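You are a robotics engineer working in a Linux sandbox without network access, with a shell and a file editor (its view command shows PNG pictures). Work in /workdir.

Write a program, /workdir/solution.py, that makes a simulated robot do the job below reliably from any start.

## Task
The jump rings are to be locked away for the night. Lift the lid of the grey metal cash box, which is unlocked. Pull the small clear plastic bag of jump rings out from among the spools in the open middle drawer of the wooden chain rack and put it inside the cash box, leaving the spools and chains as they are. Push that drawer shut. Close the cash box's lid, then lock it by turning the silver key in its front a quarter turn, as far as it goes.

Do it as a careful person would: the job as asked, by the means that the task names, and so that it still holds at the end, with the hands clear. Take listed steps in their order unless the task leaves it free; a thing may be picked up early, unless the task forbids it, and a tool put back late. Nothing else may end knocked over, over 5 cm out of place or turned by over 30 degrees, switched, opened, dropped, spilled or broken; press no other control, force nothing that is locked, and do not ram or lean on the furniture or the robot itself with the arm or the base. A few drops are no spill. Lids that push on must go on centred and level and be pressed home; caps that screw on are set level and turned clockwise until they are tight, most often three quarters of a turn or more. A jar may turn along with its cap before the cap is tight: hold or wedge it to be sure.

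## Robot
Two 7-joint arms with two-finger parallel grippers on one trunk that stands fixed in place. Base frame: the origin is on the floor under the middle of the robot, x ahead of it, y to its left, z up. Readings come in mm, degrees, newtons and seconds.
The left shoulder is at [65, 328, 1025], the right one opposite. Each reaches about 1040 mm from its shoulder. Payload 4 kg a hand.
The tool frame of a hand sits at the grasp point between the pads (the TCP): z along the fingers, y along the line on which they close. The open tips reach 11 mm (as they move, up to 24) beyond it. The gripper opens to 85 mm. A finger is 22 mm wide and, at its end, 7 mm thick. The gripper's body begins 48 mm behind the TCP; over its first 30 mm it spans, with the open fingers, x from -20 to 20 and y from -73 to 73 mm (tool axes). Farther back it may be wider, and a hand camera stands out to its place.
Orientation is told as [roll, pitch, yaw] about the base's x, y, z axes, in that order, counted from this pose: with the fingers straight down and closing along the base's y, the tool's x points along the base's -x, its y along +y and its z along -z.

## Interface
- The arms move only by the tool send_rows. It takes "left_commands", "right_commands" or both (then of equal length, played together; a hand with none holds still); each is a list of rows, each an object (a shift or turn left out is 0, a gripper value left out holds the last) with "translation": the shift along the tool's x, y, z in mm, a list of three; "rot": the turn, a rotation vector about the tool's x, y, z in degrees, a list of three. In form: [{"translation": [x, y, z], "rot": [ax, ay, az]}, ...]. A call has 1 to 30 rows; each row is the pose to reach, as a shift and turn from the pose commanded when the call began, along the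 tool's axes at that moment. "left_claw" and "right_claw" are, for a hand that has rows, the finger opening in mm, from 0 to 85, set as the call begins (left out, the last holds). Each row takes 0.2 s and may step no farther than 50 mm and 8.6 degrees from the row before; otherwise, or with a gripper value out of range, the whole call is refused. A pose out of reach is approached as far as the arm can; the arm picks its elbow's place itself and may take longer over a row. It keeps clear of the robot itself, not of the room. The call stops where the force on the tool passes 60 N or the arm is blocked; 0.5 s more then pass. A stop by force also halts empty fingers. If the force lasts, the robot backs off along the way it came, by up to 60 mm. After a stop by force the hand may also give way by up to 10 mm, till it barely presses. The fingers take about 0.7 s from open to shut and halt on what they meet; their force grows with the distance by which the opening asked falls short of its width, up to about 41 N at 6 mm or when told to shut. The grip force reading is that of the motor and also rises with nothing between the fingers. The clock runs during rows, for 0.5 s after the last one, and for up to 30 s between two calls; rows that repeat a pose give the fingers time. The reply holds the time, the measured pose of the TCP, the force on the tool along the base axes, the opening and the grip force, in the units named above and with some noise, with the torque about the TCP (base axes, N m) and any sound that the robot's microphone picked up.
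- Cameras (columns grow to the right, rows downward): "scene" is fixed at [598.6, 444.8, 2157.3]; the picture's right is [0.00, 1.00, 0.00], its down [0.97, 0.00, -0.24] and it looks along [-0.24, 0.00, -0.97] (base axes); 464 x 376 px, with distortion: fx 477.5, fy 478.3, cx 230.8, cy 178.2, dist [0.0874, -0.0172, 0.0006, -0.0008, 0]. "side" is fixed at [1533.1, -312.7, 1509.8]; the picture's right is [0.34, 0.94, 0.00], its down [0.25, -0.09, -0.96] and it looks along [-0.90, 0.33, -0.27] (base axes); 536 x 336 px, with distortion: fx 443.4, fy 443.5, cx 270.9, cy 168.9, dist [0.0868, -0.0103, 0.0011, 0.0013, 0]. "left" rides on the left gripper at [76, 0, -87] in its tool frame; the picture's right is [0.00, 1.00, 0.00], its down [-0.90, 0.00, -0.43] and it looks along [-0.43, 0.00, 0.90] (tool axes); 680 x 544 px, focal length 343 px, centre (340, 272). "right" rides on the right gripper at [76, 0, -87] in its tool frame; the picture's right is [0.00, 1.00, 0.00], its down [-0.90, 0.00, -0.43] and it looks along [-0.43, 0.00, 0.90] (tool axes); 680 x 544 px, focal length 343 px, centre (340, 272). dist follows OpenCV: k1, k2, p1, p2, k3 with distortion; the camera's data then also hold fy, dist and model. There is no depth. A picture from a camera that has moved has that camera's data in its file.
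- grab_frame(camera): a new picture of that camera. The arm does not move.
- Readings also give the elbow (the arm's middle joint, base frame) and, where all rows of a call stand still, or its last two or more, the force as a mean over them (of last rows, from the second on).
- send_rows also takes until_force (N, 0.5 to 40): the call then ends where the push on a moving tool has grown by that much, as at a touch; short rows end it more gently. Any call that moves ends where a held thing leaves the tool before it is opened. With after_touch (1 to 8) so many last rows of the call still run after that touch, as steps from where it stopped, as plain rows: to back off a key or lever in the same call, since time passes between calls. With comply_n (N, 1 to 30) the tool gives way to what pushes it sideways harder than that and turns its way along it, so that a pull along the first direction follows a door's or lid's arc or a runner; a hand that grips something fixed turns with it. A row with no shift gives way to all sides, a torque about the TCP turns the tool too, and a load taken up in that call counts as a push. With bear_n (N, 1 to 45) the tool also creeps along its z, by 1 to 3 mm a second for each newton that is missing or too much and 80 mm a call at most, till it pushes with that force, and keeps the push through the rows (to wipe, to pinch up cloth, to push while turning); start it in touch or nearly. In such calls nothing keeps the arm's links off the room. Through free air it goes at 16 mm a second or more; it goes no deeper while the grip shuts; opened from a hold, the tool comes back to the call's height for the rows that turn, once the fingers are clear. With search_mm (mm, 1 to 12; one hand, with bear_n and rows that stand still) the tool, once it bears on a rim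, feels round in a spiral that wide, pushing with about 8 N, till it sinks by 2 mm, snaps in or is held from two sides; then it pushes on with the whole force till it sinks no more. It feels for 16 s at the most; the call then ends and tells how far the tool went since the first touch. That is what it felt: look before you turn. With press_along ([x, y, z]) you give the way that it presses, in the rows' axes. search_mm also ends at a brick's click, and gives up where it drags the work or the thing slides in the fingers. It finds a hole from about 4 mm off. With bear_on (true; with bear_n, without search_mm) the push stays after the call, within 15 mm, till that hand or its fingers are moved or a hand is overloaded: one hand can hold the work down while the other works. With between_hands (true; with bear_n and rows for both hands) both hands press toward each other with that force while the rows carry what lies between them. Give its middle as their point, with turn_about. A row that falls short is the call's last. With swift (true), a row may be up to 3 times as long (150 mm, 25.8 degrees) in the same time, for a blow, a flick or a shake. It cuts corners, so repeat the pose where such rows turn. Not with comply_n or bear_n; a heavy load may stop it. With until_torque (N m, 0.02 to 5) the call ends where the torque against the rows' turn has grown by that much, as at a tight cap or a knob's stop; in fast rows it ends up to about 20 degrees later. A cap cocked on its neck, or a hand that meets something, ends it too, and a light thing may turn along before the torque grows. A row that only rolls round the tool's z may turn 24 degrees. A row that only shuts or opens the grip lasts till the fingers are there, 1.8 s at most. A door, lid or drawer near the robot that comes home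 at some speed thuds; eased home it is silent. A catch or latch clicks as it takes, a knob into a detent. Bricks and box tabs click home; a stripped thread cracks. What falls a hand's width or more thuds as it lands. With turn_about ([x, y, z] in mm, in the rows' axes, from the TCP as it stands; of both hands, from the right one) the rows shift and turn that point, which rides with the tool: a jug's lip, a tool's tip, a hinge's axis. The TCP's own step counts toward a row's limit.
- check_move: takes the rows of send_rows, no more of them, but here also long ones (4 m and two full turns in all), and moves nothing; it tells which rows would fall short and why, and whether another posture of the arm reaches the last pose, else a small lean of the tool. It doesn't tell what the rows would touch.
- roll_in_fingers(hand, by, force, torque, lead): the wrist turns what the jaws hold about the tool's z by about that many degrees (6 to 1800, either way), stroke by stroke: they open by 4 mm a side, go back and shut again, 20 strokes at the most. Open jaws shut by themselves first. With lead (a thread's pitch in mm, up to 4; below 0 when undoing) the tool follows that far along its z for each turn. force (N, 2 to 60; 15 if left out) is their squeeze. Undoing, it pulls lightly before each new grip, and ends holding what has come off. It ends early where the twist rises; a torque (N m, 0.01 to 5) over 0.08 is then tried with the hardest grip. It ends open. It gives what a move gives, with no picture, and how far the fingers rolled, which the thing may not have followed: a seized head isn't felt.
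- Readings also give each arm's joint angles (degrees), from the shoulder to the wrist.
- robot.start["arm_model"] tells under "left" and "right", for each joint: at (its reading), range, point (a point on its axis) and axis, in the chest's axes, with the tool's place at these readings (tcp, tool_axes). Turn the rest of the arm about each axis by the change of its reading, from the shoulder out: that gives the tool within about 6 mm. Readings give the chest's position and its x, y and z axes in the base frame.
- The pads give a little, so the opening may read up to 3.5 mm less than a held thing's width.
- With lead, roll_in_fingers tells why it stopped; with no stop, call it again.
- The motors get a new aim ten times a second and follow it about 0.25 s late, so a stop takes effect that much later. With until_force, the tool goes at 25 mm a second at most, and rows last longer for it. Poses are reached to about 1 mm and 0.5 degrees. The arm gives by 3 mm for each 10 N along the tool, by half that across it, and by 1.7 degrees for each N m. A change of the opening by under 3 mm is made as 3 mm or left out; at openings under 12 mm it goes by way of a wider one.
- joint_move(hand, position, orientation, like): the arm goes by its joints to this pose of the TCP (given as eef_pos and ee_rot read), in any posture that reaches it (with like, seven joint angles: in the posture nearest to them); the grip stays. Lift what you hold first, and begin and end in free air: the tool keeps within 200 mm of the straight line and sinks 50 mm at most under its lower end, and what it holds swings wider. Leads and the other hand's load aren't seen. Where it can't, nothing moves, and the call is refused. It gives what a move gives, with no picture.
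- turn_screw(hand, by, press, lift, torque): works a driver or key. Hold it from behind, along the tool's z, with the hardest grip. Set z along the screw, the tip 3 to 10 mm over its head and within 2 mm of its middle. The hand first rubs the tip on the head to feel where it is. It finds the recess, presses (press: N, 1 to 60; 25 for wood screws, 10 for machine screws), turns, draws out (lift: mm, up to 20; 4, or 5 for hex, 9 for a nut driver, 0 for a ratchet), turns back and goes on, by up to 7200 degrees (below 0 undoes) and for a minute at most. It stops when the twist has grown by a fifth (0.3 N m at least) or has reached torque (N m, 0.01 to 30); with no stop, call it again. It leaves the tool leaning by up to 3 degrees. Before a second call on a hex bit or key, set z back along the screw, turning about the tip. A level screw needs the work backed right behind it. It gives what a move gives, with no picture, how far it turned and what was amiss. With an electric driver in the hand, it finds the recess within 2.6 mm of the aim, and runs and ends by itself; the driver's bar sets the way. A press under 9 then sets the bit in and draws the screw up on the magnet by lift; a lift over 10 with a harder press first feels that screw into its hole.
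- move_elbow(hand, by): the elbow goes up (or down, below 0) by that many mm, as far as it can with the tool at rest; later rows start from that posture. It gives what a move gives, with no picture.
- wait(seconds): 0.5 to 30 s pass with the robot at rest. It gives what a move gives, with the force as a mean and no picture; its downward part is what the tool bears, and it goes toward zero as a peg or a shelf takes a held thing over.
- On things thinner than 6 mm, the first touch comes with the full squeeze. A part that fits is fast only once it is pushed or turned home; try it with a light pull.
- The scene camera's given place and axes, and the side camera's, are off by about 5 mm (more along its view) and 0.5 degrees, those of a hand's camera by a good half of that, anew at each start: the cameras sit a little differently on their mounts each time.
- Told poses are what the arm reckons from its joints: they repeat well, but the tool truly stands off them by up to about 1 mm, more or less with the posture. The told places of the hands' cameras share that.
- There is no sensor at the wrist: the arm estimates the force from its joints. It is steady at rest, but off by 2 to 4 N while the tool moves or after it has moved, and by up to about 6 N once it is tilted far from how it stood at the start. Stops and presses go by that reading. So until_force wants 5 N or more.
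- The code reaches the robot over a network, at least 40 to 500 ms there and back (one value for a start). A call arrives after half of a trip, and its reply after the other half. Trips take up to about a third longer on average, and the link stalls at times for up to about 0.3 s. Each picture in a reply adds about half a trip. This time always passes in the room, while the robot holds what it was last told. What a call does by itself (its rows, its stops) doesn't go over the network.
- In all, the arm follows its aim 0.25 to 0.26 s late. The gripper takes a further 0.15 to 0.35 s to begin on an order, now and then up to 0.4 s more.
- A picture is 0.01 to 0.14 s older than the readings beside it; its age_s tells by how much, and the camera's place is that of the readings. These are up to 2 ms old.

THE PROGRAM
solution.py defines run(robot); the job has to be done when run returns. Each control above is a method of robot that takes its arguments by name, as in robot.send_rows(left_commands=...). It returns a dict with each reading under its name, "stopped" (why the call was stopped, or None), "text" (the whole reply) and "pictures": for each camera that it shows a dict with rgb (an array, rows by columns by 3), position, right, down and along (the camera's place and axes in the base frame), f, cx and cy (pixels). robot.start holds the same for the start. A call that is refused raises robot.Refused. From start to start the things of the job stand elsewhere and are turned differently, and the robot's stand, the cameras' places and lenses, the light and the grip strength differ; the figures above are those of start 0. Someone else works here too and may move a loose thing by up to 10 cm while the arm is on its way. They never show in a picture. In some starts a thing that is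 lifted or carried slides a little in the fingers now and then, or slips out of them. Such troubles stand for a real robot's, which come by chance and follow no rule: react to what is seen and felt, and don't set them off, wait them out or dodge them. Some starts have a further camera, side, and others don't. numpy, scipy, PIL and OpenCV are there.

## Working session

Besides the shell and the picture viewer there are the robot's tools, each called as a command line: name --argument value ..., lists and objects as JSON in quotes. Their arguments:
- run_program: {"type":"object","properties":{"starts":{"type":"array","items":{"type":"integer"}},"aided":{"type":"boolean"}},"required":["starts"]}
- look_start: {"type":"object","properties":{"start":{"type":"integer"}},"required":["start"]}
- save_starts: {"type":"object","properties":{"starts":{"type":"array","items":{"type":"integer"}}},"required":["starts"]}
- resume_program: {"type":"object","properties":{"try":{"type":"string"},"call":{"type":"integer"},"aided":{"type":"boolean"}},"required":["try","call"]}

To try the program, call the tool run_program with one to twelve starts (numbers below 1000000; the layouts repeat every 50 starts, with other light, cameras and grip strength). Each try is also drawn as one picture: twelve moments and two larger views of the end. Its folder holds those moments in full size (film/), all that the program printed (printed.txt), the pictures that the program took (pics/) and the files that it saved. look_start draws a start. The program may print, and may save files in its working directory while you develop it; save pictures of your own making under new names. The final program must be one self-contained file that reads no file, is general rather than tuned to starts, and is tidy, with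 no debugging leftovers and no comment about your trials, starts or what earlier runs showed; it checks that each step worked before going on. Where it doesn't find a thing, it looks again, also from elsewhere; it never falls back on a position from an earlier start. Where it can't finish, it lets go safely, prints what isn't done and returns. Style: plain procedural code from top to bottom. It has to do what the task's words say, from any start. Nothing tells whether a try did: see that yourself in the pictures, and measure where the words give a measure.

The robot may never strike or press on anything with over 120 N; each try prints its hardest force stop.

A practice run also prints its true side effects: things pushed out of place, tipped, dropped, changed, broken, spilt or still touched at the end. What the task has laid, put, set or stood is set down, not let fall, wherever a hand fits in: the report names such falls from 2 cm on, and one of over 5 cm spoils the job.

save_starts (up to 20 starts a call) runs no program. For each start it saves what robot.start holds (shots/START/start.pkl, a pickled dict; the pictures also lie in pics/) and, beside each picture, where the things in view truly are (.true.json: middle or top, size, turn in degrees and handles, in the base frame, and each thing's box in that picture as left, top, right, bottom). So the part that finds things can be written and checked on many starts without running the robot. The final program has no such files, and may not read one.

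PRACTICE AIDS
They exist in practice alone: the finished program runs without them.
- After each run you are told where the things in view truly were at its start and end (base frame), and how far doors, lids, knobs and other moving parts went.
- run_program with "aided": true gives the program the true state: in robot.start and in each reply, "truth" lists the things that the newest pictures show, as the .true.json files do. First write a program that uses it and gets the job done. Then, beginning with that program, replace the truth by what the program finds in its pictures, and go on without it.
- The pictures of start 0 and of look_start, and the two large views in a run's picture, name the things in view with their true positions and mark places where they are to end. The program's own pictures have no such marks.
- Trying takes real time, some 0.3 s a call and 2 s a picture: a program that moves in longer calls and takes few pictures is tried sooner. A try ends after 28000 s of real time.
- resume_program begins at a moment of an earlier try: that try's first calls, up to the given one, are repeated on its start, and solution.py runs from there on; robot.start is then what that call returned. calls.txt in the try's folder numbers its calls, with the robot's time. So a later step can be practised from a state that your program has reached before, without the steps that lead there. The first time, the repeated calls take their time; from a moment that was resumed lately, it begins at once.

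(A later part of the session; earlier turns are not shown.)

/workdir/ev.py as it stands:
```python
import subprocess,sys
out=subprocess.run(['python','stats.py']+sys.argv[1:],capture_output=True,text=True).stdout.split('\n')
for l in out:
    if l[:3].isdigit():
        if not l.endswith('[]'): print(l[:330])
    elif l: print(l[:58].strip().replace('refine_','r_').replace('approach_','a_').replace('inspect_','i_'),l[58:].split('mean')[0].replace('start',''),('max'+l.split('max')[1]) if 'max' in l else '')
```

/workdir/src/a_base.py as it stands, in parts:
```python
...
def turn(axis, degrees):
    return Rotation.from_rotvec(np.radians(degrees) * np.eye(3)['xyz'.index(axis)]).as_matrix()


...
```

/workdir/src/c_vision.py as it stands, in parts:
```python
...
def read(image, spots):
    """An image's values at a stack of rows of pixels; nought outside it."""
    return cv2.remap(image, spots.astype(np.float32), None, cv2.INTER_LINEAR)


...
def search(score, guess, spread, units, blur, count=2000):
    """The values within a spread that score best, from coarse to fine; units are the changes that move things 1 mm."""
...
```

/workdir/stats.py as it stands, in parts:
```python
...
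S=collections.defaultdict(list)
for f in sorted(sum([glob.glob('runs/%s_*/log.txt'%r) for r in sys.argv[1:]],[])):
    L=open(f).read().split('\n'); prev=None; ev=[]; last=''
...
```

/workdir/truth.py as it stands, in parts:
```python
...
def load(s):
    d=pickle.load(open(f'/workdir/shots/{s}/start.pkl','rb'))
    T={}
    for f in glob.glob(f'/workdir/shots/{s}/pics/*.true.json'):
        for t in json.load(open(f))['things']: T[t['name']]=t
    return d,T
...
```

run_program --starts '[246,300,225,226,227,228,229,230,231,232,233,234]' --aided true

```text
start 246: the program ran to its end; ended at 332 s after 105 calls; force stops 0; side effects: none; picture: runs/022_start246/film.png
truly, at the start (base frame, mm): cash box lid middle [487.0, 424.0, 1016.0], turned to -0.0 degrees (shut 0.0, open 105.0); small bag of jump rings middle [78.0, 714.0, 1111.0], turned 76.0 degrees; middle chain drawer middle [79.0, 658.0, 1106.0], slid to 125.0 (shut 0.0, open 125.0); cash box key middle [427.0, 357.0, 969.0], turned to 90.0 degrees (shut 0.0, open 90.0); chunky paperclip chain middle [207.0, 698.0, 1248.0]; long oval chain middle [191.0, 713.0, 1245.0]; pearl chain middle [221.0, 683.0, 1247.0]; rose gold oval chain middle [235.0, 670.0, 1249.0]; gold heart chain middle [164.0, 739.0, 1244.0]; rose gold paperclip chain middle [248.0, 658.0, 1251.0]; gold twist chain middle [150.0, 754.0, 1246.0]; double paperclip chain middle [136.0, 768.0, 1246.0]; top chain drawer middle [193.0, 771.0, 1230.0], slid to 0.0 (shut 0.0, open 125.0); looped rose gold chain middle [271.0, 647.0, 1172.0]; chunky paperclip chain spool middle [231.0, 764.0, 1226.0], turned -45.0 degrees; tagged empty spool middle [174.0, 643.0, 1102.0], turned -45.0 degrees
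truly, at the end (base frame, mm): cash box lid middle [484.0, 423.0, 1016.0], turned to -0.0 degrees (shut 0.0, open 105.0); small bag of jump rings middle [471.0, 470.0, 943.0], turned 47.0 degrees; middle chain drawer middle [168.0, 746.0, 1106.0], slid to 0.0 (shut 0.0, open 125.0); cash box key middle [424.0, 356.0, 974.0], turned to -0.0 degrees (shut 0.0, open 90.0); chunky paperclip chain middle [207.0, 698.0, 1248.0]; rose gold heart chain spool middle [300.0, 695.0, 1226.0], turned -45.0 degrees; long oval chain middle [191.0, 713.0, 1245.0]
truly, parts that move: cash box lid turns from 0 (shut) to 105 (open) degrees: -0 at the start, -0 to 105 on the way, -0 at the end; middle chain drawer slides from 0 (shut) to 125 (open) mm: 125 at the start, -0 to 125 on the way, 0 at the end; cash box key turns from 0 (shut) to 90 (open) degrees: 90 at the start, -0 to 90 on the way, -0 at the end; top chain drawer slides from 0 (shut) to 125 (open) mm: 0 at the start, 0 to 0 on the way, 0 at the end; welder power key slides from 0 (shut) to 2 (open) mm: -0 at the start, -0 to -0 on the way, -0 at the end

start 300: the program ran to its end; ended at 328 s after 102 calls; force stops 0; side effects: none; picture: runs/022_start300/film.png
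truly, at the start (base frame, mm): cash box lid middle [494.0, 413.0, 1016.0], turned to -0.0 degrees (shut 0.0, open 105.0); small bag of jump rings middle [149.0, 714.0, 1111.0], turned 76.0 degrees; middle chain drawer middle [150.0, 658.0, 1106.0], slid to 125.0 (shut 0.0, open 125.0); cash box key middle [438.0, 342.0, 969.0], turned to 90.0 degrees (shut 0.0, open 90.0); gold heart chain middle [235.0, 739.0, 1244.0]; gold disc chain middle [249.0, 726.0, 1248.0]; gold paperclip chain middle [138.0, 612.0, 1127.0]; long oval chain middle [262.0, 713.0, 1245.0]; green enamel chain middle [125.0, 625.0, 1126.0]; gold twist chain middle [221.0, 754.0, 1246.0]; rainbow enamel chain middle [152.0, 597.0, 1127.0]; gold figaro chain middle [111.0, 638.0, 1125.0]; double paperclip chain middle [207.0, 768.0, 1246.0]; chunky paperclip chain middle [278.0, 698.0, 1248.0]; gold rolo chain middle [97.0, 652.0, 1124.0]; red enamel chain middle [166.0, 583.0, 1125.0]
truly, at the end (base frame, mm): cash box lid middle [489.0, 411.0, 1016.0], turned to -0.0 degrees (shut 0.0, open 105.0); small bag of jump rings middle [533.0, 410.0, 943.0], turned 56.0 degrees; middle chain drawer middle [238.0, 746.0, 1106.0], slid to 0.0 (shut 0.0, open 125.0); cash box key middle [434.0, 340.0, 974.0], turned to -0.0 degrees (shut 0.0, open 90.0); rose gold oval chain middle [305.0, 670.0, 1249.0]; chunky paperclip chain middle [278.0, 698.0, 1248.0]; long oval chain middle [262.0, 713.0, 1245.0]
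truly, parts that move: cash box lid turns from 0 (shut) to 105 (open) degrees: -0 at the start, -0 to 105 on the way, -0 at the end; middle chain drawer slides from 0 (shut) to 125 (open) mm: 125 at the start, -0 to 125 on the way, 0 at the end; cash box key turns from 0 (shut) to 90 (open) degrees: 90 at the start, -0 to 90 on the way, -0 at the end; top chain drawer slides from 0 (shut) to 125 (open) mm: 0 at the start, 0 to 0 on the way, 0 at the end

start 225: the program ran to its end; ended at 315 s after 100 calls; force stops 0; side effects: none; picture: runs/022_start225/film.png
truly, at the start (base frame, mm): cash box lid middle [646.0, -215.0, 1016.0], turned to -0.0 degrees (shut 0.0, open 105.0); small bag of jump rings middle [610.0, 250.0, 1111.0], turned 31.0 degrees; middle chain drawer middle [571.0, 209.0, 1106.0], slid to 125.0 (shut 0.0, open 125.0); cash box key middle [557.0, -229.0, 969.0], turned to 90.0 degrees (shut 0.0, open 90.0); gold wheat chain middle [530.0, 265.0, 1127.0]; gold rolo chain middle [529.0, 243.0, 1124.0]; left looped gold chain middle [532.0, 268.0, 1062.0]; gold paperclip chain middle [530.0, 185.0, 1127.0]; gold bar chain spool middle [594.0, 360.0, 1102.0], turned -90.0 degrees; gold cable chain spool middle [596.0, 291.0, 1102.0], turned -90.0 degrees; gold ring chain spool middle [600.0, 323.0, 1102.0], turned -90.0 degrees; gold rolo chain spool middle [595.0, 257.0, 1102.0], turned -90.0 degrees; green enamel chain spool middle [596.0, 221.0, 1102.0], turned -90.0 degrees; fine gold chain spool middle [625.0, 341.0, 1104.0], turned -90.0 degrees; gold curb chain spool middle [624.0, 371.0, 1104.0], turned -90.0 degrees; short empty spool middle [627.0, 307.0, 1093.0], turned -90.0 degrees
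truly, at the end (base frame, mm): cash box lid middle [632.0, -212.0, 1016.0], turned to -0.0 degrees (shut 0.0, open 105.0); small bag of jump rings middle [667.0, -278.0, 943.0], turned 11.0 degrees; cash box top [640.0, -209.0, 943.0], turned -83.0 degrees; middle chain drawer middle [696.0, 209.0, 1106.0], slid to 0.0 (shut 0.0, open 125.0); cash box key middle [543.0, -220.0, 974.0], turned to -0.0 degrees (shut 0.0, open 90.0)
truly, parts that move: cash box lid turns from 0 (shut) to 105 (open) degrees: -0 at the start, -0 to 105 on the way, -0 at the end; middle chain drawer slides from 0 (shut) to 125 (open) mm: 125 at the start, -0 to 125 on the way, 0 at the end; cash box key turns from 0 (shut) to 90 (open) degrees: 90 at the start, -0 to 90 on the way, -0 at the end; top chain drawer slides from 0 (shut) to 125 (open) mm: 0 at the start, 0 to 0 on the way, 0 at the end

start 226: the program ran to its end; ended at 299 s after 100 calls; force stops 0; side effects: none; picture: runs/022_start226/film.png
truly, at the start (base frame, mm): cash box lid middle [634.0, -93.0, 1016.0], turned to -0.0 degrees (shut 0.0, open 105.0); small bag of jump rings middle [560.0, 450.0, 1111.0], turned 31.0 degrees; middle chain drawer middle [521.0, 409.0, 1106.0], slid to 125.0 (shut 0.0, open 125.0); cash box key middle [546.0, -111.0, 969.0], turned to 90.0 degrees (shut 0.0, open 90.0); blue enamel chain middle [479.0, 325.0, 1124.0]; red enamel chain middle [480.0, 345.0, 1125.0]; green bead chain middle [479.0, 305.0, 1123.0]; rainbow enamel chain middle [480.0, 365.0, 1127.0]; pink bead chain middle [479.0, 286.0, 1124.0]; gold paperclip chain middle [480.0, 385.0, 1127.0]; turquoise bead chain middle [480.0, 267.0, 1125.0]; green enamel chain middle [480.0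, 404.0, 1126.0]; right looped gold chain middle [482.0, 344.0, 1064.0]; gold figaro chain middle [480.0, 423.0, 1125.0]; gold wheat chain middle [480.0, 465.0, 1127.0]; red enamel chain spool middle [546.0, 352.0, 1109.0], turned -90.0 degrees
truly, at the end (base frame, mm): cash box lid middle [628.0, -96.0, 1016.0], turned to -0.0 degrees (shut 0.0, open 105.0); small bag of jump rings middle [678.0, -166.0, 943.0], turned 19.0 degrees; cash box top [635.0, -93.0, 943.0], turned -76.0 degrees; middle chain drawer middle [646.0, 409.0, 1106.0], slid to 0.0 (shut 0.0, open 125.0); cash box key middle [540.0, -116.0, 974.0], turned to 0.0 degrees (shut 0.0, open 90.0)
truly, parts that move: cash box lid turns from 0 (shut) to 105 (open) degrees: -0 at the start, -0 to 105 on the way, -0 at the end; middle chain drawer slides from 0 (shut) to 125 (open) mm: 125 at the start, -0 to 125 on the way, 0 at the end; cash box key turns from 0 (shut) to 90 (open) degrees: 90 at the start, -0 to 90 on the way, 0 at the end; welder power key slides from 0 (shut) to 2 (open) mm: -0 at the start, -0 to -0 on the way, -0 at the end; top chain drawer slides from 0 (shut) to 125 (open) mm: 0 at the start, 0 to 0 on the way, 0 at the end

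start 227: the program ran to its end; ended at 278 s after 98 calls; force stops 0; side effects: none; picture: runs/022_start227/film.png
truly, at the start (base frame, mm): cash box lid middle [564.0, -22.0, 1016.0], turned to -0.0 degrees (shut 0.0, open 105.0); small bag of jump rings middle [510.0, 450.0, 1111.0], turned 31.0 degrees; middle chain drawer middle [471.0, 409.0, 1106.0], slid to 125.0 (shut 0.0, open 125.0); cash box key middle [474.0, -18.0, 969.0], turned to 90.0 degrees (shut 0.0, open 90.0); blue enamel chain middle [429.0, 325.0, 1124.0]; red enamel chain middle [430.0, 345.0, 1125.0]; green bead chain middle [429.0, 305.0, 1123.0]; rainbow enamel chain middle [430.0, 365.0, 1127.0]; pink bead chain middle [429.0, 286.0, 1124.0]; gold paperclip chain middle [430.0, 385.0, 1127.0]; turquoise bead chain middle [430.0, 267.0, 1125.0]; green enamel chain middle [430.0, 404.0, 1126.0]; right looped gold chain middle [432.0, 344.0, 1064.0]; gold rolo chain middle [429.0, 443.0, 1124.0]; red enamel chain spool middle [496.0, 352.0, 1109.0], turned -90.0 degrees; garnet bead chain spool middle [495.0, 279.0, 1102.0], turned -90.0 degrees
truly, at the end (base frame, mm): cash box lid middle [561.0, -25.0, 1016.0], turned to -0.0 degrees (shut 0.0, open 105.0); small bag of jump rings middle [584.0, -60.0, 943.0], turned 3.0 degrees; middle chain drawer middle [596.0, 409.0, 1106.0], slid to 0.0 (shut 0.0, open 125.0); cash box key middle [471.0, -22.0, 974.0], turned to -0.0 degrees (shut 0.0, open 90.0); rose gold oval chain middle [590.0, 308.0, 1249.0]; chunky paperclip chain middle [590.0, 347.0, 1248.0]; long oval chain middle [589.0, 369.0, 1245.0]; rose gold heart chain middle [590.0, 268.0, 1251.0]; gold disc chain middle [590.0, 388.0, 1248.0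]; large gold paperclip chain middle [590.0, 249.0, 1248.0]; gold heart chain middle [589.0, 406.0, 1244.0]; gold twist chain middle [589.0, 427.0, 1246.0]; double paperclip chain middle [589.0, 447.0, 1246.0]; double gold cable chain middle [587.0, 466.0, 1232.0]
truly, parts that move: cash box lid turns from 0 (shut) to 105 (open) degrees: -0 at the start, -0 to 105 on the way, -0 at the end; middle chain drawer slides from 0 (shut) to 125 (open) mm: 125 at the start, -0 to 125 on the way, 0 at the end; cash box key turns from 0 (shut) to 90 (open) degrees: 90 at the start, -0 to 90 on the way, -0 at the end; top chain drawer slides from 0 (shut) to 125 (open) mm: 0 at the start, 0 to 0 on the way, 0 at the end

start 228: the program did not end by itself; ended at 55 s after 12 calls; force stops 0; side effects: none; picture: runs/022_start228/film.png
truly, at the start (base frame, mm): cash box lid middle [570.0, -56.0, 1016.0], turned to -0.0 degrees (shut 0.0, open 105.0); small bag of jump rings middle [510.0, 450.0, 1111.0], turned 31.0 degrees; middle chain drawer middle [471.0, 409.0, 1106.0], slid to 125.0 (shut 0.0, open 125.0); cash box key middle [481.0, -44.0, 969.0], turned to 90.0 degrees (shut 0.0, open 90.0); blue enamel chain middle [429.0, 325.0, 1124.0]; red enamel chain middle [430.0, 345.0, 1125.0]; green bead chain middle [429.0, 305.0, 1123.0]; rainbow enamel chain middle [430.0, 365.0, 1127.0]; pink bead chain middle [429.0, 286.0, 1124.0]; gold paperclip chain middle [430.0, 385.0, 1127.0]; turquoise bead chain middle [430.0, 267.0, 1125.0]; green enamel chain middle [430.0, 404.0, 1126.0]; right looped gold chain middle [432.0, 344.0, 1064.0]; gold rolo chain middle [429.0, 443.0, 1124.0]; red enamel chain spool middle [496.0, 352.0, 1109.0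], turned -90.0 degrees; garnet bead chain spool middle [495.0, 279.0, 1102.0], turned -90.0 degrees
truly, at the end (base frame, mm): cash box lid middle [570.0, -56.0, 1016.0], turned to -0.0 degrees (shut 0.0, open 105.0); small bag of jump rings middle [510.0, 450.0, 1111.0], turned 31.0 degrees; middle chain drawer middle [471.0, 409.0, 1106.0], slid to 125.0 (shut 0.0, open 125.0); cash box key middle [481.0, -44.0, 969.0], turned to 90.0 degrees (shut 0.0, open 90.0); green enamel chain middle [430.0, 404.0, 1126.0]; gold paperclip chain middle [430.0, 385.0, 1127.0]; gold figaro chain middle [430.0, 423.0, 1125.0]; gold rolo chain middle [429.0, 443.0, 1124.0]; rainbow enamel chain middle [430.0, 365.0, 1127.0]; gold wheat chain middle [430.0, 465.0, 1127.0]; red enamel chain middle [430.0, 345.0, 1125.0]; gold cable chain middle [430.0, 483.0, 1126.0]; blue enamel chain middle [429.0, 325.0, 1124.0]; gold ring chain middle [430.0, 504.0, 1125.0]; green bead chain middle [429.0, 305.0, 1123.0]; gold bar chain middle [429.0, 523.0, 1124.0]
truly, parts that move: cash box lid turns from 0 (shut) to 105 (open) degrees: -0 at the start, -0 to -0 on the way, -0 at the end; middle chain drawer slides from 0 (shut) to 125 (open) mm: 125 at the start, 125 to 125 on the way, 125 at the end; cash box key turns from 0 (shut) to 90 (open) degrees: 90 at the start, 90 to 90 on the way, 90 at the end

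start 229: the program ran to its end; ended at 341 s after 100 calls; force stops 0; side effects: none; picture: runs/022_start229/film.png
truly, at the start (base frame, mm): cash box lid middle [702.0, -228.0, 1016.0], turned to -0.0 degrees (shut 0.0, open 105.0); small bag of jump rings middle [660.0, 300.0, 1111.0], turned 31.0 degrees; middle chain drawer middle [621.0, 259.0, 1106.0], slid to 125.0 (shut 0.0, open 125.0); cash box key middle [613.0, -217.0, 969.0], turned to 90.0 degrees (shut 0.0, open 90.0); left looped gold chain middle [582.0, 318.0, 1062.0]; gold cable chain spool middle [646.0, 341.0, 1102.0], turned -90.0 degrees; gold rolo chain spool middle [645.0, 307.0, 1102.0], turned -90.0 degrees; gold ring chain spool middle [650.0, 373.0, 1102.0], turned -90.0 degrees; green enamel chain spool middle [646.0, 271.0, 1102.0], turned -90.0 degrees; gold bar chain spool middle [644.0, 410.0, 1102.0], turned -90.0 degrees; red enamel chain spool middle [646.0, 202.0, 1109.0], turned -90.0 degrees; gold wheat chain spool middle [678.0, 325.0, 1102.0], turned -90.0 degrees; short empty spool middle [677.0, 357.0, 1093.0], turned -90.0 degrees; fine gold chain spool middle [675.0, 391.0, 1104.0], turned -90.0 degrees; gold figaro chain spool middle [676.0, 290.0, 1102.0], turned -90.0 degrees; gold curb chain spool middle [674.0, 421.0, 1104.0], turned -90.0 degrees
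truly, at the end (base frame, mm): cash box lid middle [692.0, -228.0, 1016.0], turned to -0.0 degrees (shut 0.0, open 105.0); small bag of jump rings middle [708.0, -295.0, 943.0], turned -2.0 degrees; cash box top [700.0, -228.0, 943.0], turned -96.0 degrees; middle chain drawer middle [746.0, 259.0, 1106.0], slid to 0.0 (shut 0.0, open 125.0); cash box key middle [603.0, -216.0, 974.0], turned to 0.0 degrees (shut 0.0, open 90.0)
truly, parts that move: cash box lid turns from 0 (shut) to 105 (open) degrees: -0 at the start, -0 to 105 on the way, -0 at the end; middle chain drawer slides from 0 (shut) to 125 (open) mm: 125 at the start, -0 to 125 on the way, 0 at the end; cash box key turns from 0 (shut) to 90 (open) degrees: 90 at the start, -0 to 90 on the way, 0 at the end; welder power key slides from 0 (shut) to 2 (open) mm: -0 at the start, -0 to -0 on the way, -0 at the end; top chain drawer slides from 0 (shut) to 125 (open) mm: 0 at the start, 0 to 0 on the way, 0 at the end

start 230: the program ran to its end; ended at 382 s after 98 calls; force stops 0; side effects: none; picture: runs/022_start230/film.png
truly, at the start (base frame, mm): cash box lid middle [615.0, 12.0, 1016.0], turned to -0.0 degrees (shut 0.0, open 105.0); small bag of jump rings middle [560.0, 450.0, 1111.0], turned 31.0 degrees; middle chain drawer middle [521.0, 409.0, 1106.0], slid to 125.0 (shut 0.0, open 125.0); cash box key middle [525.0, 0.0, 969.0], turned to 90.0 degrees (shut 0.0, open 90.0); blue enamel chain middle [479.0, 325.0, 1124.0]; red enamel chain middle [480.0, 345.0, 1125.0]; green bead chain middle [479.0, 305.0, 1123.0]; rainbow enamel chain middle [480.0, 365.0, 1127.0]; pink bead chain middle [479.0, 286.0, 1124.0]; gold paperclip chain middle [480.0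, 385.0, 1127.0]; turquoise bead chain middle [480.0, 267.0, 1125.0]; green enamel chain middle [480.0, 404.0, 1126.0]; right looped gold chain middle [482.0, 344.0, 1064.0]; garnet bead chain middle [479.0, 246.0, 1124.0]; red enamel chain spool middle [546.0, 352.0, 1109.0], turned -90.0 degrees; garnet bead chain spool middle [545.0, 279.0, 1102.0], turned -90.0 degrees
truly, at the end (base frame, mm): cash box lid middle [604.0, 11.0, 1016.0], turned to -0.0 degrees (shut 0.0, open 105.0); small bag of jump rings middle [636.0, -20.0, 943.0], turned 10.0 degrees; middle chain drawer middle [646.0, 409.0, 1106.0], slid to 0.0 (shut 0.0, open 125.0); cash box key middle [514.0, 0.0, 974.0], turned to -0.0 degrees (shut 0.0, open 90.0)
truly, parts that move: cash box lid turns from 0 (shut) to 105 (open) degrees: -0 at the start, -0 to 105 on the way, -0 at the end; middle chain drawer slides from 0 (shut) to 125 (open) mm: 125 at the start, -0 to 125 on the way, 0 at the end; cash box key turns from 0 (shut) to 90 (open) degrees: 90 at the start, -0 to 90 on the way, -0 at the end; top chain drawer slides from 0 (shut) to 125 (open) mm: 0 at the start, 0 to 0 on the way, 0 at the end; bottom chain drawer slides from 0 (shut) to 125 (open) mm: 0 at the start, 0 to 0 on the way, 0 at the end

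start 231: the program ran to its end; ended at 414 s after 101 calls; force stops 0; side effects: none; picture: runs/022_start231/film.png
truly, at the start (base frame, mm): cash box lid middle [636.0, -209.0, 1016.0], turned to -0.0 degrees (shut 0.0, open 105.0); small bag of jump rings middle [560.0, 300.0, 1111.0], turned 31.0 degrees; middle chain drawer middle [521.0, 259.0, 1106.0], slid to 125.0 (shut 0.0, open 125.0); cash box key middle [549.0, -188.0, 969.0], turned to 90.0 degrees (shut 0.0, open 90.0); gold cable chain middle [480.0, 333.0, 1126.0]; gold ring chain middle [480.0, 354.0, 1125.0]; gold wheat chain middle [480.0, 315.0, 1127.0]; gold bar chain middle [479.0, 373.0, 1124.0]; gold rolo chain middle [479.0, 293.0, 1124.0]; fine gold chain middle [479.0, 394.0, 1124.0]; gold figaro chain middle [480.0, 273.0, 1125.0]; left looped gold chain middle [482.0, 318.0, 1062.0]; double gold curb chain middle [480.0, 414.0, 1128.0]; green enamel chain middle [480.0, 254.0, 1126.0]; gold cable chain spool middle [546.0, 341.0, 1102.0], turned -90.0 degrees; gold rolo chain spool middle [545.0, 307.0, 1102.0], turned -90.0 degrees
truly, at the end (base frame, mm): cash box lid middle [633.0, -212.0, 1016.0], turned to -0.0 degrees (shut 0.0, open 105.0); small bag of jump rings middle [652.0, -250.0, 943.0], turned -9.0 degrees; middle chain drawer middle [646.0, 259.0, 1106.0], slid to 0.0 (shut 0.0, open 125.0); cash box key middle [545.0, -194.0, 974.0], turned to -0.0 degrees (shut 0.0, open 90.0)
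truly, parts that move: cash box lid turns from 0 (shut) to 105 (open) degrees: -0 at the start, -0 to 105 on the way, -0 at the end; middle chain drawer slides from 0 (shut) to 125 (open) mm: 125 at the start, -0 to 125 on the way, 0 at the end; cash box key turns from 0 (shut) to 90 (open) degrees: 90 at the start, -0 to 90 on the way, -0 at the end; welder power key slides from 0 (shut) to 2 (open) mm: -0 at the start, -0 to -0 on the way, -0 at the end; top chain drawer slides from 0 (shut) to 125 (open) mm: 0 at the start, 0 to 0 on the way, 0 at the end; bottom chain drawer slides from 0 (shut) to 125 (open) mm: 0 at the start, 0 to 0 on the way, 0 at the end

start 232: the program ran to its end; ended at 385 s after 105 calls; force stops 0; side effects: none; picture: runs/022_start232/film.png
truly, at the start (base frame, mm): cash box lid middle [654.0, -176.0, 1016.0], turned to -0.0 degrees (shut 0.0, open 105.0); small bag of jump rings middle [610.0, 450.0, 1111.0], turned 31.0 degrees; middle chain drawer middle [571.0, 409.0, 1106.0], slid to 125.0 (shut 0.0, open 125.0); cash box key middle [567.0, -152.0, 969.0], turned to 90.0 degrees (shut 0.0, open 90.0); blue enamel chain middle [529.0, 325.0, 1124.0]; green enamel chain middle [530.0, 404.0, 1126.0]; right looped gold chain middle [532.0, 344.0, 1064.0]; gold figaro chain middle [530.0, 423.0, 1125.0]; garnet bead chain middle [529.0, 246.0, 1124.0]; gold cable chain middle [530.0, 483.0, 1126.0]; red enamel chain spool middle [596.0, 352.0, 1109.0], turned -90.0 degrees; garnet bead chain spool middle [595.0, 279.0, 1102.0], turned -90.0 degrees; green enamel chain spool middle [596.0, 421.0, 1102.0], turned -90.0 degrees; gold rolo chain spool middle [595.0, 457.0, 1102.0], turned -90.0 degrees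; tagged empty spool middle [628.0, 332.0, 1102.0], turned -90.0 degrees; empty spool middle [628.0, 366.0, 1102.0], turned -90.0 degrees
truly, at the end (base frame, mm): cash box lid middle [635.0, -166.0, 1016.0], turned to -0.0 degrees (shut 0.0, open 105.0); small bag of jump rings middle [651.0, -206.0, 943.0], turned -14.0 degrees; middle chain drawer middle [696.0, 409.0, 1106.0], slid to 0.0 (shut 0.0, open 125.0); cash box key middle [550.0, -137.0, 974.0], turned to -0.0 degrees (shut 0.0, open 90.0)
truly, parts that move: cash box lid turns from 0 (shut) to 105 (open) degrees: -0 at the start, -0 to 105 on the way, -0 at the end; middle chain drawer slides from 0 (shut) to 125 (open) mm: 125 at the start, -0 to 125 on the way, 0 at the end; cash box key turns from 0 (shut) to 90 (open) degrees: 90 at the start, -0 to 90 on the way, -0 at the end; welder power key slides from 0 (shut) to 2 (open) mm: -0 at the start, -0 to -0 on the way, -0 at the end; weld energy dial turns from 0 (shut) to 90 (open) degrees: 0 at the start, 0 to 0 on the way, 0 at the end; top chain drawer slides from 0 (shut) to 125 (open) mm: 0 at the start, 0 to 0 on the way, 0 at the end

start 233: the program ran to its end; ended at 364 s after 105 calls; force stops 0; side effects: none; picture: runs/022_start233/film.png
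truly, at the start (base frame, mm): cash box lid middle [599.0, -132.0, 1016.0], turned to -0.0 degrees (shut 0.0, open 105.0); small bag of jump rings middle [560.0, 400.0, 1111.0], turned 31.0 degrees; middle chain drawer middle [521.0, 359.0, 1106.0], slid to 125.0 (shut 0.0, open 125.0); cash box key middle [511.0, -150.0, 969.0], turned to 90.0 degrees (shut 0.0, open 90.0); gold paperclip chain middle [480.0, 335.0, 1127.0]; green enamel chain middle [480.0, 354.0, 1126.0]; rainbow enamel chain middle [480.0, 315.0, 1127.0]; gold figaro chain middle [480.0, 373.0, 1125.0]; red enamel chain middle [480.0, 295.0, 1125.0]; gold rolo chain middle [479.0, 393.0, 1124.0]; blue enamel chain middle [479.0, 275.0, 1124.0]; green bead chain middle [479.0, 255.0, 1123.0]; gold wheat chain middle [480.0, 415.0, 1127.0]; right looped gold chain middle [482.0, 294.0, 1064.0]; left looped gold chain middle [482.0, 418.0, 1062.0]; gold ring chain middle [480.0, 454.0, 1125.0]
truly, at the end (base frame, mm): cash box lid middle [590.0, -133.0, 1016.0], turned to -0.0 degrees (shut 0.0, open 105.0); small bag of jump rings middle [621.0, -158.0, 943.0], turned 14.0 degrees; cash box top [598.0, -130.0, 943.0], turned -80.0 degrees; middle chain drawer middle [646.0, 359.0, 1106.0], slid to 0.0 (shut 0.0, open 125.0); cash box key middle [501.0, -147.0, 974.0], turned to 0.0 degrees (shut 0.0, open 90.0)
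truly, parts that move: cash box lid turns from 0 (shut) to 105 (open) degrees: -0 at the start, -0 to 105 on the way, -0 at the end; middle chain drawer slides from 0 (shut) to 125 (open) mm: 125 at the start, -0 to 125 on the way, 0 at the end; cash box key turns from 0 (shut) to 90 (open) degrees: 90 at the start, -0 to 90 on the way, 0 at the end; top chain drawer slides from 0 (shut) to 125 (open) mm: 0 at the start, 0 to 0 on the way, 0 at the end

start 234: the program ran to its end; ended at 354 s after 117 calls; force stops 0; side effects: none; picture: runs/022_start234/film.png
truly, at the start (base frame, mm): cash box lid middle [648.0, -242.0, 1016.0], turned to -0.0 degrees (shut 0.0, open 105.0); small bag of jump rings middle [610.0, 250.0, 1111.0], turned 31.0 degrees; middle chain drawer middle [571.0, 209.0, 1106.0], slid to 125.0 (shut 0.0, open 125.0); cash box key middle [559.0, -260.0, 969.0], turned to 90.0 degrees (shut 0.0, open 90.0); fine gold chain middle [529.0, 344.0, 1124.0]; gold bar chain middle [529.0, 323.0, 1124.0]; double gold curb chain middle [530.0, 364.0, 1128.0]; gold ring chain middle [530.0, 304.0, 1125.0]; gold cable chain middle [530.0, 283.0, 1126.0]; gold wheat chain middle [530.0, 265.0, 1127.0]; gold rolo chain middle [529.0, 243.0, 1124.0]; left looped gold chain middle [532.0, 268.0, 1062.0]; gold figaro chain middle [530.0, 223.0, 1125.0]; gold bar chain spool middle [594.0, 360.0, 1102.0], turned -90.0 degrees; gold cable chain spool middle [596.0, 291.0, 1102.0], turned -90.0 degrees; gold ring chain spool middle [600.0, 323.0, 1102.0], turned -90.0 degrees
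truly, at the end (base frame, mm): cash box lid middle [644.0, -247.0, 1016.0], turned to -0.0 degrees (shut 0.0, open 105.0); small bag of jump rings middle [680.0, -313.0, 943.0], turned 6.0 degrees; cash box top [651.0, -244.0, 943.0], turned -77.0 degrees; middle chain drawer middle [696.0, 209.0, 1106.0], slid to 0.0 (shut 0.0, open 125.0); cash box key middle [555.0, -264.0, 974.0], turned to 0.0 degrees (shut 0.0, open 90.0)
truly, parts that move: cash box lid turns from 0 (shut) to 105 (open) degrees: -0 at the start, -0 to 105 on the way, -0 at the end; middle chain drawer slides from 0 (shut) to 125 (open) mm: 125 at the start, -0 to 125 on the way, 0 at the end; cash box key turns from 0 (shut) to 90 (open) degrees: 90 at the start, -0 to 90 on the way, 0 at the end; top chain drawer slides from 0 (shut) to 125 (open) mm: 0 at the start, 0 to 0 on the way, 0 at the end
```

```bash
cd /workdir && python ev.py 018
```

```text
(no output)
```

```bash
cd /workdir && python ev.py 022; echo; cat runs/022_start228/printed.txt; tail -12 runs/022_start228/log.txt | cut -c1-200; cat runs/022_start228/calls.txt; free -m; df -h /workdir | tail -1; ls runs | tail -20 | tr '\n' ' '; grep -h END runs/01[57]_*/log.txt runs/022_*/log.txt | cut -c1-12 | tr '\n' ' '
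```

```text
022_start232 ['close_lid@75:[" 15 (right ):  changed by ; ', "close_lid@76:[' 3 (right ): the held thing left the tool; ", 'close_lid@77:[" 7 (right ):  changed by ; ', "close_lid@78:[' 4 (right ): the held thing left the tool; ", 'close_lid@79:[" 10 (right ):  changed by ; ', "close_lid@81:['heard: thud']"]
022_start234 ["stow_bag@41:[' 5 (left ): the held thing left the tool; "]
survey rack  n 12 q 0.25..0.36 (022_226)  max [11.2  7.1  0.   1.3  0. ]
survey box  n 12 q 0.29..0.42 (022_230)  max [ 8.1 11.2  0.   2.2  0. ]
survey/i_rack rack  n 11 q 0.41..0.54 (022_246)  max [4.8 6.1 2.  0.5 2.1]
survey/i_box margin  n 11 q 0.27..0.41 (022_226) 
survey/i_box box  n 11 q 0.48..0.61 (022_226)  max [4.1 4.4 3.  0.4 0.6]
open_lid/a_box/r_box box  n 11 q 0.44..0.53 (022_226)  max [3.2 3.7 1.9 0.4 0.6]
open_lid/raise_lid/r_box box  n 11 q 0.53..0.66 (022_232)  max [4.7 3.2 2.3 0.5 0.6]
open_lid/i_box margin  n 11 q 0.14..0.23 (022_225) 
open_lid/i_box box  n 11 q 0.50..0.59 (022_233)  max [4.7 6.  3.  0.5 1.9]
stow_bag/take_bag/a_bag bag  n 12 q 0.65..0.73 (022_230)  max [5.  3.2 2.  0.8]
stow_bag/take_bag/a_bag/r_bag bag  n 12 q 0.89..0.97 (022_229)  max [4.2 3.6 2.  1.4]
stow_bag/take_bag/r_bag bag  n 12 q 0.91..0.96 (022_246)  max [1.9 3.5 2.  2.5]
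stow_bag/lay_bag/r_box box  n 11 q 0.61..0.72 (022_227)  max [4.9 8.6 3.  0.5 1.9]
stow_bag/i_box margin  n 11 q 0.14..0.35 (022_227) 
stow_bag/i_box box  n 11 q 0.49..0.58 (022_231)  max [5.  6.  3.  0.4 2. ]
pale  n 11 q 2197.00..2314.00 (022_234) 
shut_drawer/i_drawer rack  n 11 q 0.42..0.45 (022_226)  max [4.8 6.8 2.  0.5 1.3]
close_lid/i_box margin  n 22 q 0.14..0.41 (022_231) 
close_lid/i_box box  n 22 q 0.49..0.63 (022_231)  max [4.8 6.2 3.  0.5 2. ]
close_lid/a_box/r_box box  n 11 q 0.45..0.62 (022_229)  max [4.3 5.2 3.  0.7 2. ]
close_lid/lower_lid/r_box box  n 11 q 0.31..0.61 (022_232)  max [33.8 14.5  3.   0.9  9.7]
close_lid/lower_lid/r_box box low  n 11 q 0.15..0.50 (022_232)  max [19.7  7.4  2.9  3.8  9.1]
lock_box/swing_key/a_box/r_box box  n 22 q 0.46..0.70 (022_231)  max [3.6 4.  3.  0.6 0.4]
lock_box/swing_key/r_box box  n 22 q 0.49..0.69 (022_231)  max [3.9 4.1 3.  0.8 0.4]

  4 j r t19 [ 229.4 -328.6 1463.7] F [1.1 0.8 0.8] w 85.2 q [  0 -35   0  65   1  95   0] 
   LOOK 01_left_unfold ([510.0, 450.0, 1111.0], 31.0, 3, [1080.0, 1143.0])
   LOOK 02_right_unfold ([510.0, 450.0, 1111.0], 31.0, 3, [1080.0, 1143.0])
   LOOK 03_scene_survey ([510.0, 450.0, 1111.0], 31.0, 3, [1080.0, 1143.0])
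   LOOK 04_side_survey ([510.0, 450.0, 1111.0], 31.0, 3, [1080.0, 1143.0])
   LOOK 05_left_survey ([510.0, 450.0, 1111.0], 31.0, 3, [1080.0, 1143.0])
   LOOK 06_right_survey ([510.0, 450.0, 1111.0], 31.0, 3, [1080.0, 1143.0])
   FIT survey rack [462.9 410.2 940.    0.2 125. ] q 0.30 err [-8.1  1.2  0.   0.2  0. ]
   FIT survey box [489.1 -47.1 940.   -4.1   0.   90. ] q 0.34 err [0.  0.9 0.  0.5 0.  0. ]
PLAN survey/inspect_rack/stand_by left (0, 45) [-28. -28.   8.  97. -22.  74.  35.]
 11 j l t55 [ 340.9  409.4 1290.4] F [-0.4  3.9 -2.8] w 85.2 q [-29 -28   8  97 -23  74  36] 
   LOOK 07_left_survey-inspectrack ([510.0, 450.0, 1111.0], 31.0, 3, [1080.0, 1143.0])
1 1.4 s send_rows
2 9.2 s joint_move
3 10.8 s send_rows
4 18.6 s joint_move
5 18.7 s grab_frame
6 19.6 s grab_frame
7 21.0 s grab_frame
8 21.2 s grab_frame
9 21.5 s grab_frame
10 22.0 s grab_frame
11 54.6 s joint_move
12 54.6 s grab_frame
               total        used        free      shared  buff/cache   available
Mem:            3984         379        3020          13         813        3605
Swap:              0           0           0
/dev/vda        252G  4.4G   77G   6% /
017_start221 017_start222 017_start223 017_start224 017_start236 017_start239 017_start241 017_start246 022_start225 022_start226 022_start227 022_start228 022_start229 022_start230 022_start231 022_start232 022_start233 022_start234 022_start246 022_start300 END cpu 61 { END cpu 61 { END cpu 63 { END cpu 61 { END cpu 59 { END cpu 61 { END cpu 46 { END cpu 63 { END cpu 61 { END cpu 61 { END cpu 61 { END cpu 59 { END cpu 62 { END cpu 61 { END cpu 61 { END cpu 61 { END cpu 64 { END cpu 61 { END cpu 62 { END cpu 61 { END cpu 65 { END cpu 62 { END cpu 64 { END cpu 1 {' END cpu 140  END cpu 138  END cpu 142  END cpu 141  END cpu 142  END cpu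 145  END cpu 138  END cpu 142  END cpu 147  END cpu 142  END cpu 143  
```

```bash
cd /workdir && cat > drag.py <<'E'
from dev import *
rows=[]
for d in sorted(sum([glob.glob('runs/%s_*'%r) for r in sys.argv[1:]],[])):
    if not os.path.exists(d+'/log.txt'): continue
    L=open(d+'/log.txt').read(); m=re.search(r'PLAN close_lid/approach_box/stand_by (\w+) \((.*?),?\)',L)
    if not m: continue
    def T(pat,i=0):
        f=sorted(glob.glob(d+'/*'+pat+'.pkl'))
        return pickle.load(open(f[i],'rb'))[2]['true']['box'] if -len(f)<=i<len(f) else None
    seq=[T('survey-inspectbox'),T('closelid-approachbox-refinebox'),T('lowerlid-refinebox'),T('lowerlid-refinebox',1),T('closelid-inspectbox',-1),T('swingkey-refinebox',-1)]
    if any(s is None for s in seq): continue
    A=turn('z',seq[0][3]); dd=[np.r_[((b-a)[:3]@A)[:2],b[3]-a[3]] for a,b in zip(seq,seq[1:])]
    e=re.search(r'FIT close_lid/approach_box/refine_box .*? err \[(.*?)\]',L)[1].split()
    rows.append((m[2],d[5:].replace('start',''),m[1][0],' '.join('%3.0f%4.0f%5.1f |'%tuple(x) for x in dd),'err',*e[:5]))
for r in sorted(rows): print(*r)
E
python drag.py 015 017 022
```

```text
155 015_207 l   0   0  0.0 |  -1   0 -0.0 |  -1   1 -0.6 |   0   0  0.0 |  -0   5 -0.2 | err -0.3 -0.6 3. 0.4 0.9
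155 015_209 r   1   0 -0.0 |  -1  -0 -0.3 |  -4   1 -1.2 |   1  -1  0.6 |  -2  -4  0.9 | err 2.7 2.4 -0.4 -0.2 1.6
155 015_210 l  -0  -1  0.2 |  -1   1 -0.3 |  -6   1 -1.6 |   1  -0  0.0 |  -0  -1  0.3 | err 4.5 -1. -2.1 -0.3 1.2
155 015_216 r   1  -1  0.6 |  -5   2 -1.7 |  -1   1 -0.6 |   0   0  0.2 |   0   0  0.0 | err 1.5 -2.4 2.2 -0.2 0.2
155 017_219 l   1  -0  0.0 |  -2   0 -0.5 |  -2   1 -0.6 |   0   0  0.0 |  -2   2  0.0 | err 1.4 -2.9 0.5 0.5 0.3
155 017_223 r   1  -0  0.0 |  -1   0 -0.5 |  -5   2 -1.7 |   1  -0  0.3 |   0   2  0.0 | err 2.1 -0.6 -2.5 -0. 1.5
155 022_225 r   0   0  0.0 |  -9   7 -3.0 |  -3   3 -1.5 |   1  -0  0.0 |  -1   4 -0.6 | err 4. -1.9 3. -0.2 -0.4
155 022_226 r   1  -0  0.2 |  -2   1 -0.8 |  -5   1 -1.6 |   0   0 -0.0 |  -1  -2  1.1 | err 2.7 -1.7 -2. -0. 1.9
155 022_227 l   1  -1  0.3 |  -1   0 -0.2 |  -4   2 -1.4 |   0   0  0.0 |   1  -3  0.5 | err 0.6 0.1 -0.4 0.2 2.
155 022_229 r   0   0  0.0 |  -1   1 -0.6 |  -7   3 -2.6 |   0   0  0.0 |  -2  -0  0.5 | err 2.7 -3. -2. -0.4 1.9
155 022_230 l   1  -0  0.2 |  -7   3 -2.2 |  -3   3 -0.8 |  -0  -1  0.2 |  -1   0 -0.1 | err 2.2 -3.2 3. -0. -0.5
155 022_231 r   1   0  0.0 |  -1  -0 -0.4 |  -2   1 -0.4 |   0   0  0.0 |   1  -4  0.9 | err 1.1 -0.4 2.9 -0.1 0.3
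155 022_234 r   0   0 -0.0 |   0   0 -0.1 |  -6   3 -2.7 |   0   0  0.0 |   0  -3  0.4 | err 1.9 -2. -3. 0.1 1.9
155 022_246 l   1  -1  0.1 |  -2   1 -0.5 |  -1   0 -0.6 |   0   0  0.0 |  -0   4 -0.6 | err 4.3 5.2 -0.5 -0.7 1.6
155 022_300 l   1  -1  0.4 |  -1   1 -0.4 |  -4   2 -1.5 |   0   0  0.5 |   0   3 -0.5 | err 3.5 1.1 -1.5 -0.1 1.5
163 015_208 r   0   0  0.0 |  -2   0 -0.6 |  -2   1 -0.6 |   0   0  0.0 |  -0  -2  0.6 | err 4.3 -2.1 1.1 0. 0.6
163 015_211 r   0   0  0.0 |  -2   2 -0.6 |  -2   0 -0.4 |   0   0  0.0 |   1   8 -1.1 | err 2.9 -0.6 3. -0.3 0.7
163 015_213 r   1  -0  0.0 |  -1   0 -0.2 |  -4   0 -1.3 |   0   0  0.2 |   0   0 -0.0 | err 3. 0.2 -0.1 -0.3 1.3
163 015_214 r   1   0  0.0 |  -1   1 -0.5 |  -4   2 -1.3 |   0  -1  0.2 |   0   0  0.3 | err 0.5 -2.2 1. -0.1 1.4
163 015_215 r   1  -0  0.2 |  -1   0 -0.2 |  -5   2 -1.8 |   0   0  0.0 |   1  -1  0.4 | err -0.4 -3.1 -0. 0.5 1.6
163 015_217 l   1  -0  0.3 |  -1   0 -0.3 |  -6   2 -1.9 |   1  -1  0.6 |   0   1  0.0 | err 2.1 -2.4 -1. 0.1 1.4
163 017_221 r   0   0  0.0 |  -7   4 -2.5 |  -2   1 -0.9 |   0   0  0.3 |   0   1 -0.5 | err 0.9 -0.3 3. -0.1 -0.5
163 017_236 r   1  -1  0.4 |  -1  -0 -0.4 |  -2   1 -0.5 |   0   0  0.0 |   2  -6  1.1 | err -4.6 1.7 3. -0.2 1.5
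163 017_241 r   0   0  0.0 |  -1  -0 -0.7 |  -1  -0 -0.2 |   0   0  0.0 |  -1  -1  0.1 | err -3.4 -1.7 2.7 0.1 1.8
163 022_233 r   0   0  0.0 |  -6   3 -2.6 |  -3   1 -1.7 |   0   0  0.0 |   0   5 -0.9 | err 2.9 0.7 3. 0.1 -0.4
170 015_154 l   0   0  0.0 |  -1   1 -0.4 |  -2   0 -0.2 |   1  -0  0.0 |  -2   1 -0.5 | err 2. 3.9 2.4 -1. 1.5
170 017_212 r   0   0  0.3 |  -1   1 -0.3 |  -5   2 -2.0 |   0   0  0.0 |  -1   0 -0.1 | err -0.1 -3.1 1.6 0.3 1.1
170 017_218 l   1  -0  0.2 |  -1   0 -0.2 |  -1   0 -0.4 |  -1   0 -0.0 |  -2  -4  0.8 | err -1.8 -0.3 2.5 0.2 -0.5
170 017_220 l   1  -0  0.0 |  -3   0 -0.6 |  -2   1 -0.6 |   0   0  0.0 |   0   6 -1.1 | err -0.1 4.6 2.2 -0.7 1.7
170 017_222 r   1   0  0.2 |  -8   6 -2.5 |  -3   1 -0.6 |   1   0  0.2 |  -0   7 -0.6 | err 1.6 -2.3 2.3 0.3 0.9
170 017_224 l   1  -0  0.0 |  -1   0 -0.0 |  -3   1 -1.0 |   0   0  0.0 |   2  -1  0.5 | err 4. 6.5 -0.9 -0.9 1.9
170 017_239 r   0   0  0.0 |  -1   1 -0.4 |  -2   0 -0.5 |   1  -1  0.1 |  -1   1  0.0 | err 3.1 -0.3 2. -0.4 1.5
170 022_232 r   2  -2  0.9 | -17   8 -3.8 |  -9   5 -3.0 |   4  -0  0.9 |  -0   1 -0.3 | err 3. -1.5 3. -0. -0.4
```

```bash
cd /workdir && python - <<'E'
import glob,re
rows=[]
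for f in sorted(glob.glob('runs/01[257]_*/log.txt')+glob.glob('runs/022_*/log.txt')):
    L=open(f).read().split('\n'); i=[k for k,l in enumerate(L) if 'FIT close_lid/approach_box/refine_box' in l]
    if not i: continue
    o=re.search(r'PLAN close_lid/approach_box/stand_by \w+ \((\d+)',open(f).read())[1]
    g=[re.search(r'F \[(.*?)\] w (\S+)',l) for l in L[i[0]+1:i[0]+7]]
    e=[float(x) for x in re.search(r'err \[(.*)\]',L[i[0]])[1].split()]
    rows.append((o,e[2]-0.8*e[4],f[5:-8].replace('start',''),' '.join('%s/%s'%(m[2],m[1].split()[2]) for m in g[1:5] if m)))
for r in sorted(rows): print(r[0],'%4.1f'%r[1],*r[2:])
E
```

```text
155 -4.5 022_234 16.5/1.6 16.5/8.5 24.4/-3.8 24.4/-3.
155 -3.7 017_223 16.4/5.5 16.4/8. 24.8/-1.1 24.4/-0.2
155 -3.5 022_226 16.4/4.5 16.4/8.7 24.4/2.1 24.8/-0.4
155 -3.5 022_229 16.3/2.9 16.3/12.4 24.3/-0.2 24.3/-0.3
155 -3.1 015_210 16.4/2.8 16.4/6.8 24.8/-1.4 24.8/-2.1
155 -2.7 022_300 16.3/5.4 16.3/12.2 24.4/1.6 24.4/3.9
155 -2.0 022_227 16.4/-2.2 16.4/-0.7 24.5/-6.7 24.5/-9.7
155 -1.8 022_246 16.4/1.7 16.4/7.9 24.4/0.3 24.4/-0.5
155 -1.7 015_209 16.5/-0.8 16.5/4.3 24.8/-7. 24.4/-5.6
155  0.3 017_219 16.4/-2.2 16.4/-0.2 24.8/-5.1 24.5/-4.4
155  2.0 015_216 16.3/2.4 16.3/6.8 24.4/0.5 24.4/1.
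155  2.3 015_207 16.5/2.4 16.5/3.5 24.4/-0.4 24.8/-2.4
155  2.7 022_231 16.5/1.1 16.5/1.6 24.3/-3.5 24.3/-1.6
155  3.3 022_225 16.4/-2.2 16.4/2.8 24.0/0. 24.4/-1.1
155  3.4 022_230 16.5/-5.2 16.5/-4.6 24.4/-9.5 24.4/-9.2
163 -2.1 015_217 15.6/5.2 16.3/9.1 24.3/1.6 24.3/-0.3
163 -1.3 015_215 15.6/2.7 16.4/6.4 24.4/-2. 24.4/-1.5
163 -1.1 015_213 15.7/5. 16.3/6.1 25.0/-2.4 25.0/-0.3
163 -0.1 015_214 16.1/4.7 16.4/8.3 24.5/1.8 24.8/-0.2
163  0.4 012_186 16.0/4.3 16.7/6. 24.7/-1. 24.7/-0.8
163  0.5 012_164 15.9/0.7 16.8/4.5 24.4/0. 24.4/-2.4
163  0.6 015_208 15.7/-0.1 16.4/3.4 24.8/-1.9 24.5/-1.4
163  0.7 012_152 15.5/1.4 16.4/3.5 25.2/-4.2 24.4/-0.2
163  1.0 012_153 15.9/6.9 16.5/6.5 24.4/2. 24.9/1.
163  1.3 017_241 16.1/3.1 16.8/3.6 25.2/-0.3 24.8/0.
163  1.7 012_158 16.1/2. 16.7/4.9 24.9/-3. 24.9/-2.2
163  1.8 017_236 15.9/4.7 16.7/2.6 24.8/-0.2 24.8/-0.4
163  2.4 015_211 15.5/1.4 16.6/2.8 24.8/-1.4 24.8/-1.4
163  3.3 022_233 16.1/0.5 16.4/-4.5 24.5/-1.2 24.8/-3.4
163  3.4 017_221 16.0/-2.6 16.4/0.4 24.8/-4.4 24.4/-4.6
170 -2.4 017_224 15.1/4.1 16.6/5.5 24.5/0.4 24.8/-1.7
170  0.5 012_162 15.2/3.9 16.4/6.7 24.8/0.1 24.5/2.1
170  0.7 017_212 15.4/1.1 16.6/1.9 25.0/-3.8 25.0/-6.3
170  0.8 017_239 15.2/-0.9 16.5/2.9 24.4/-1.3 24.9/-2.9
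170  0.8 017_220 15.2/3. 16.7/5.9 24.5/-2.2 24.5/-1.1
170  1.2 012_189 15.2/1.5 16.8/1.9 24.8/-2.5 24.4/-4.5
170  1.2 015_154 15.1/0.6 16.8/3. 24.4/-0.5 24.4/-1.9
170  1.6 017_222 15.2/-1. 16.4/3.8 24.5/0.4 24.5/-2.5
170  2.9 017_218 15.3/1.6 16.7/5.1 24.5/-0.7 24.8/-0.4
170  3.0 012_154 15.1/-0.2 16.4/2.3 23.9/-1.9 24.4/-2.7
170  3.3 022_232 15.1/-0.8 16.3/6.6 24.0/1.6 24.8/8.6
```

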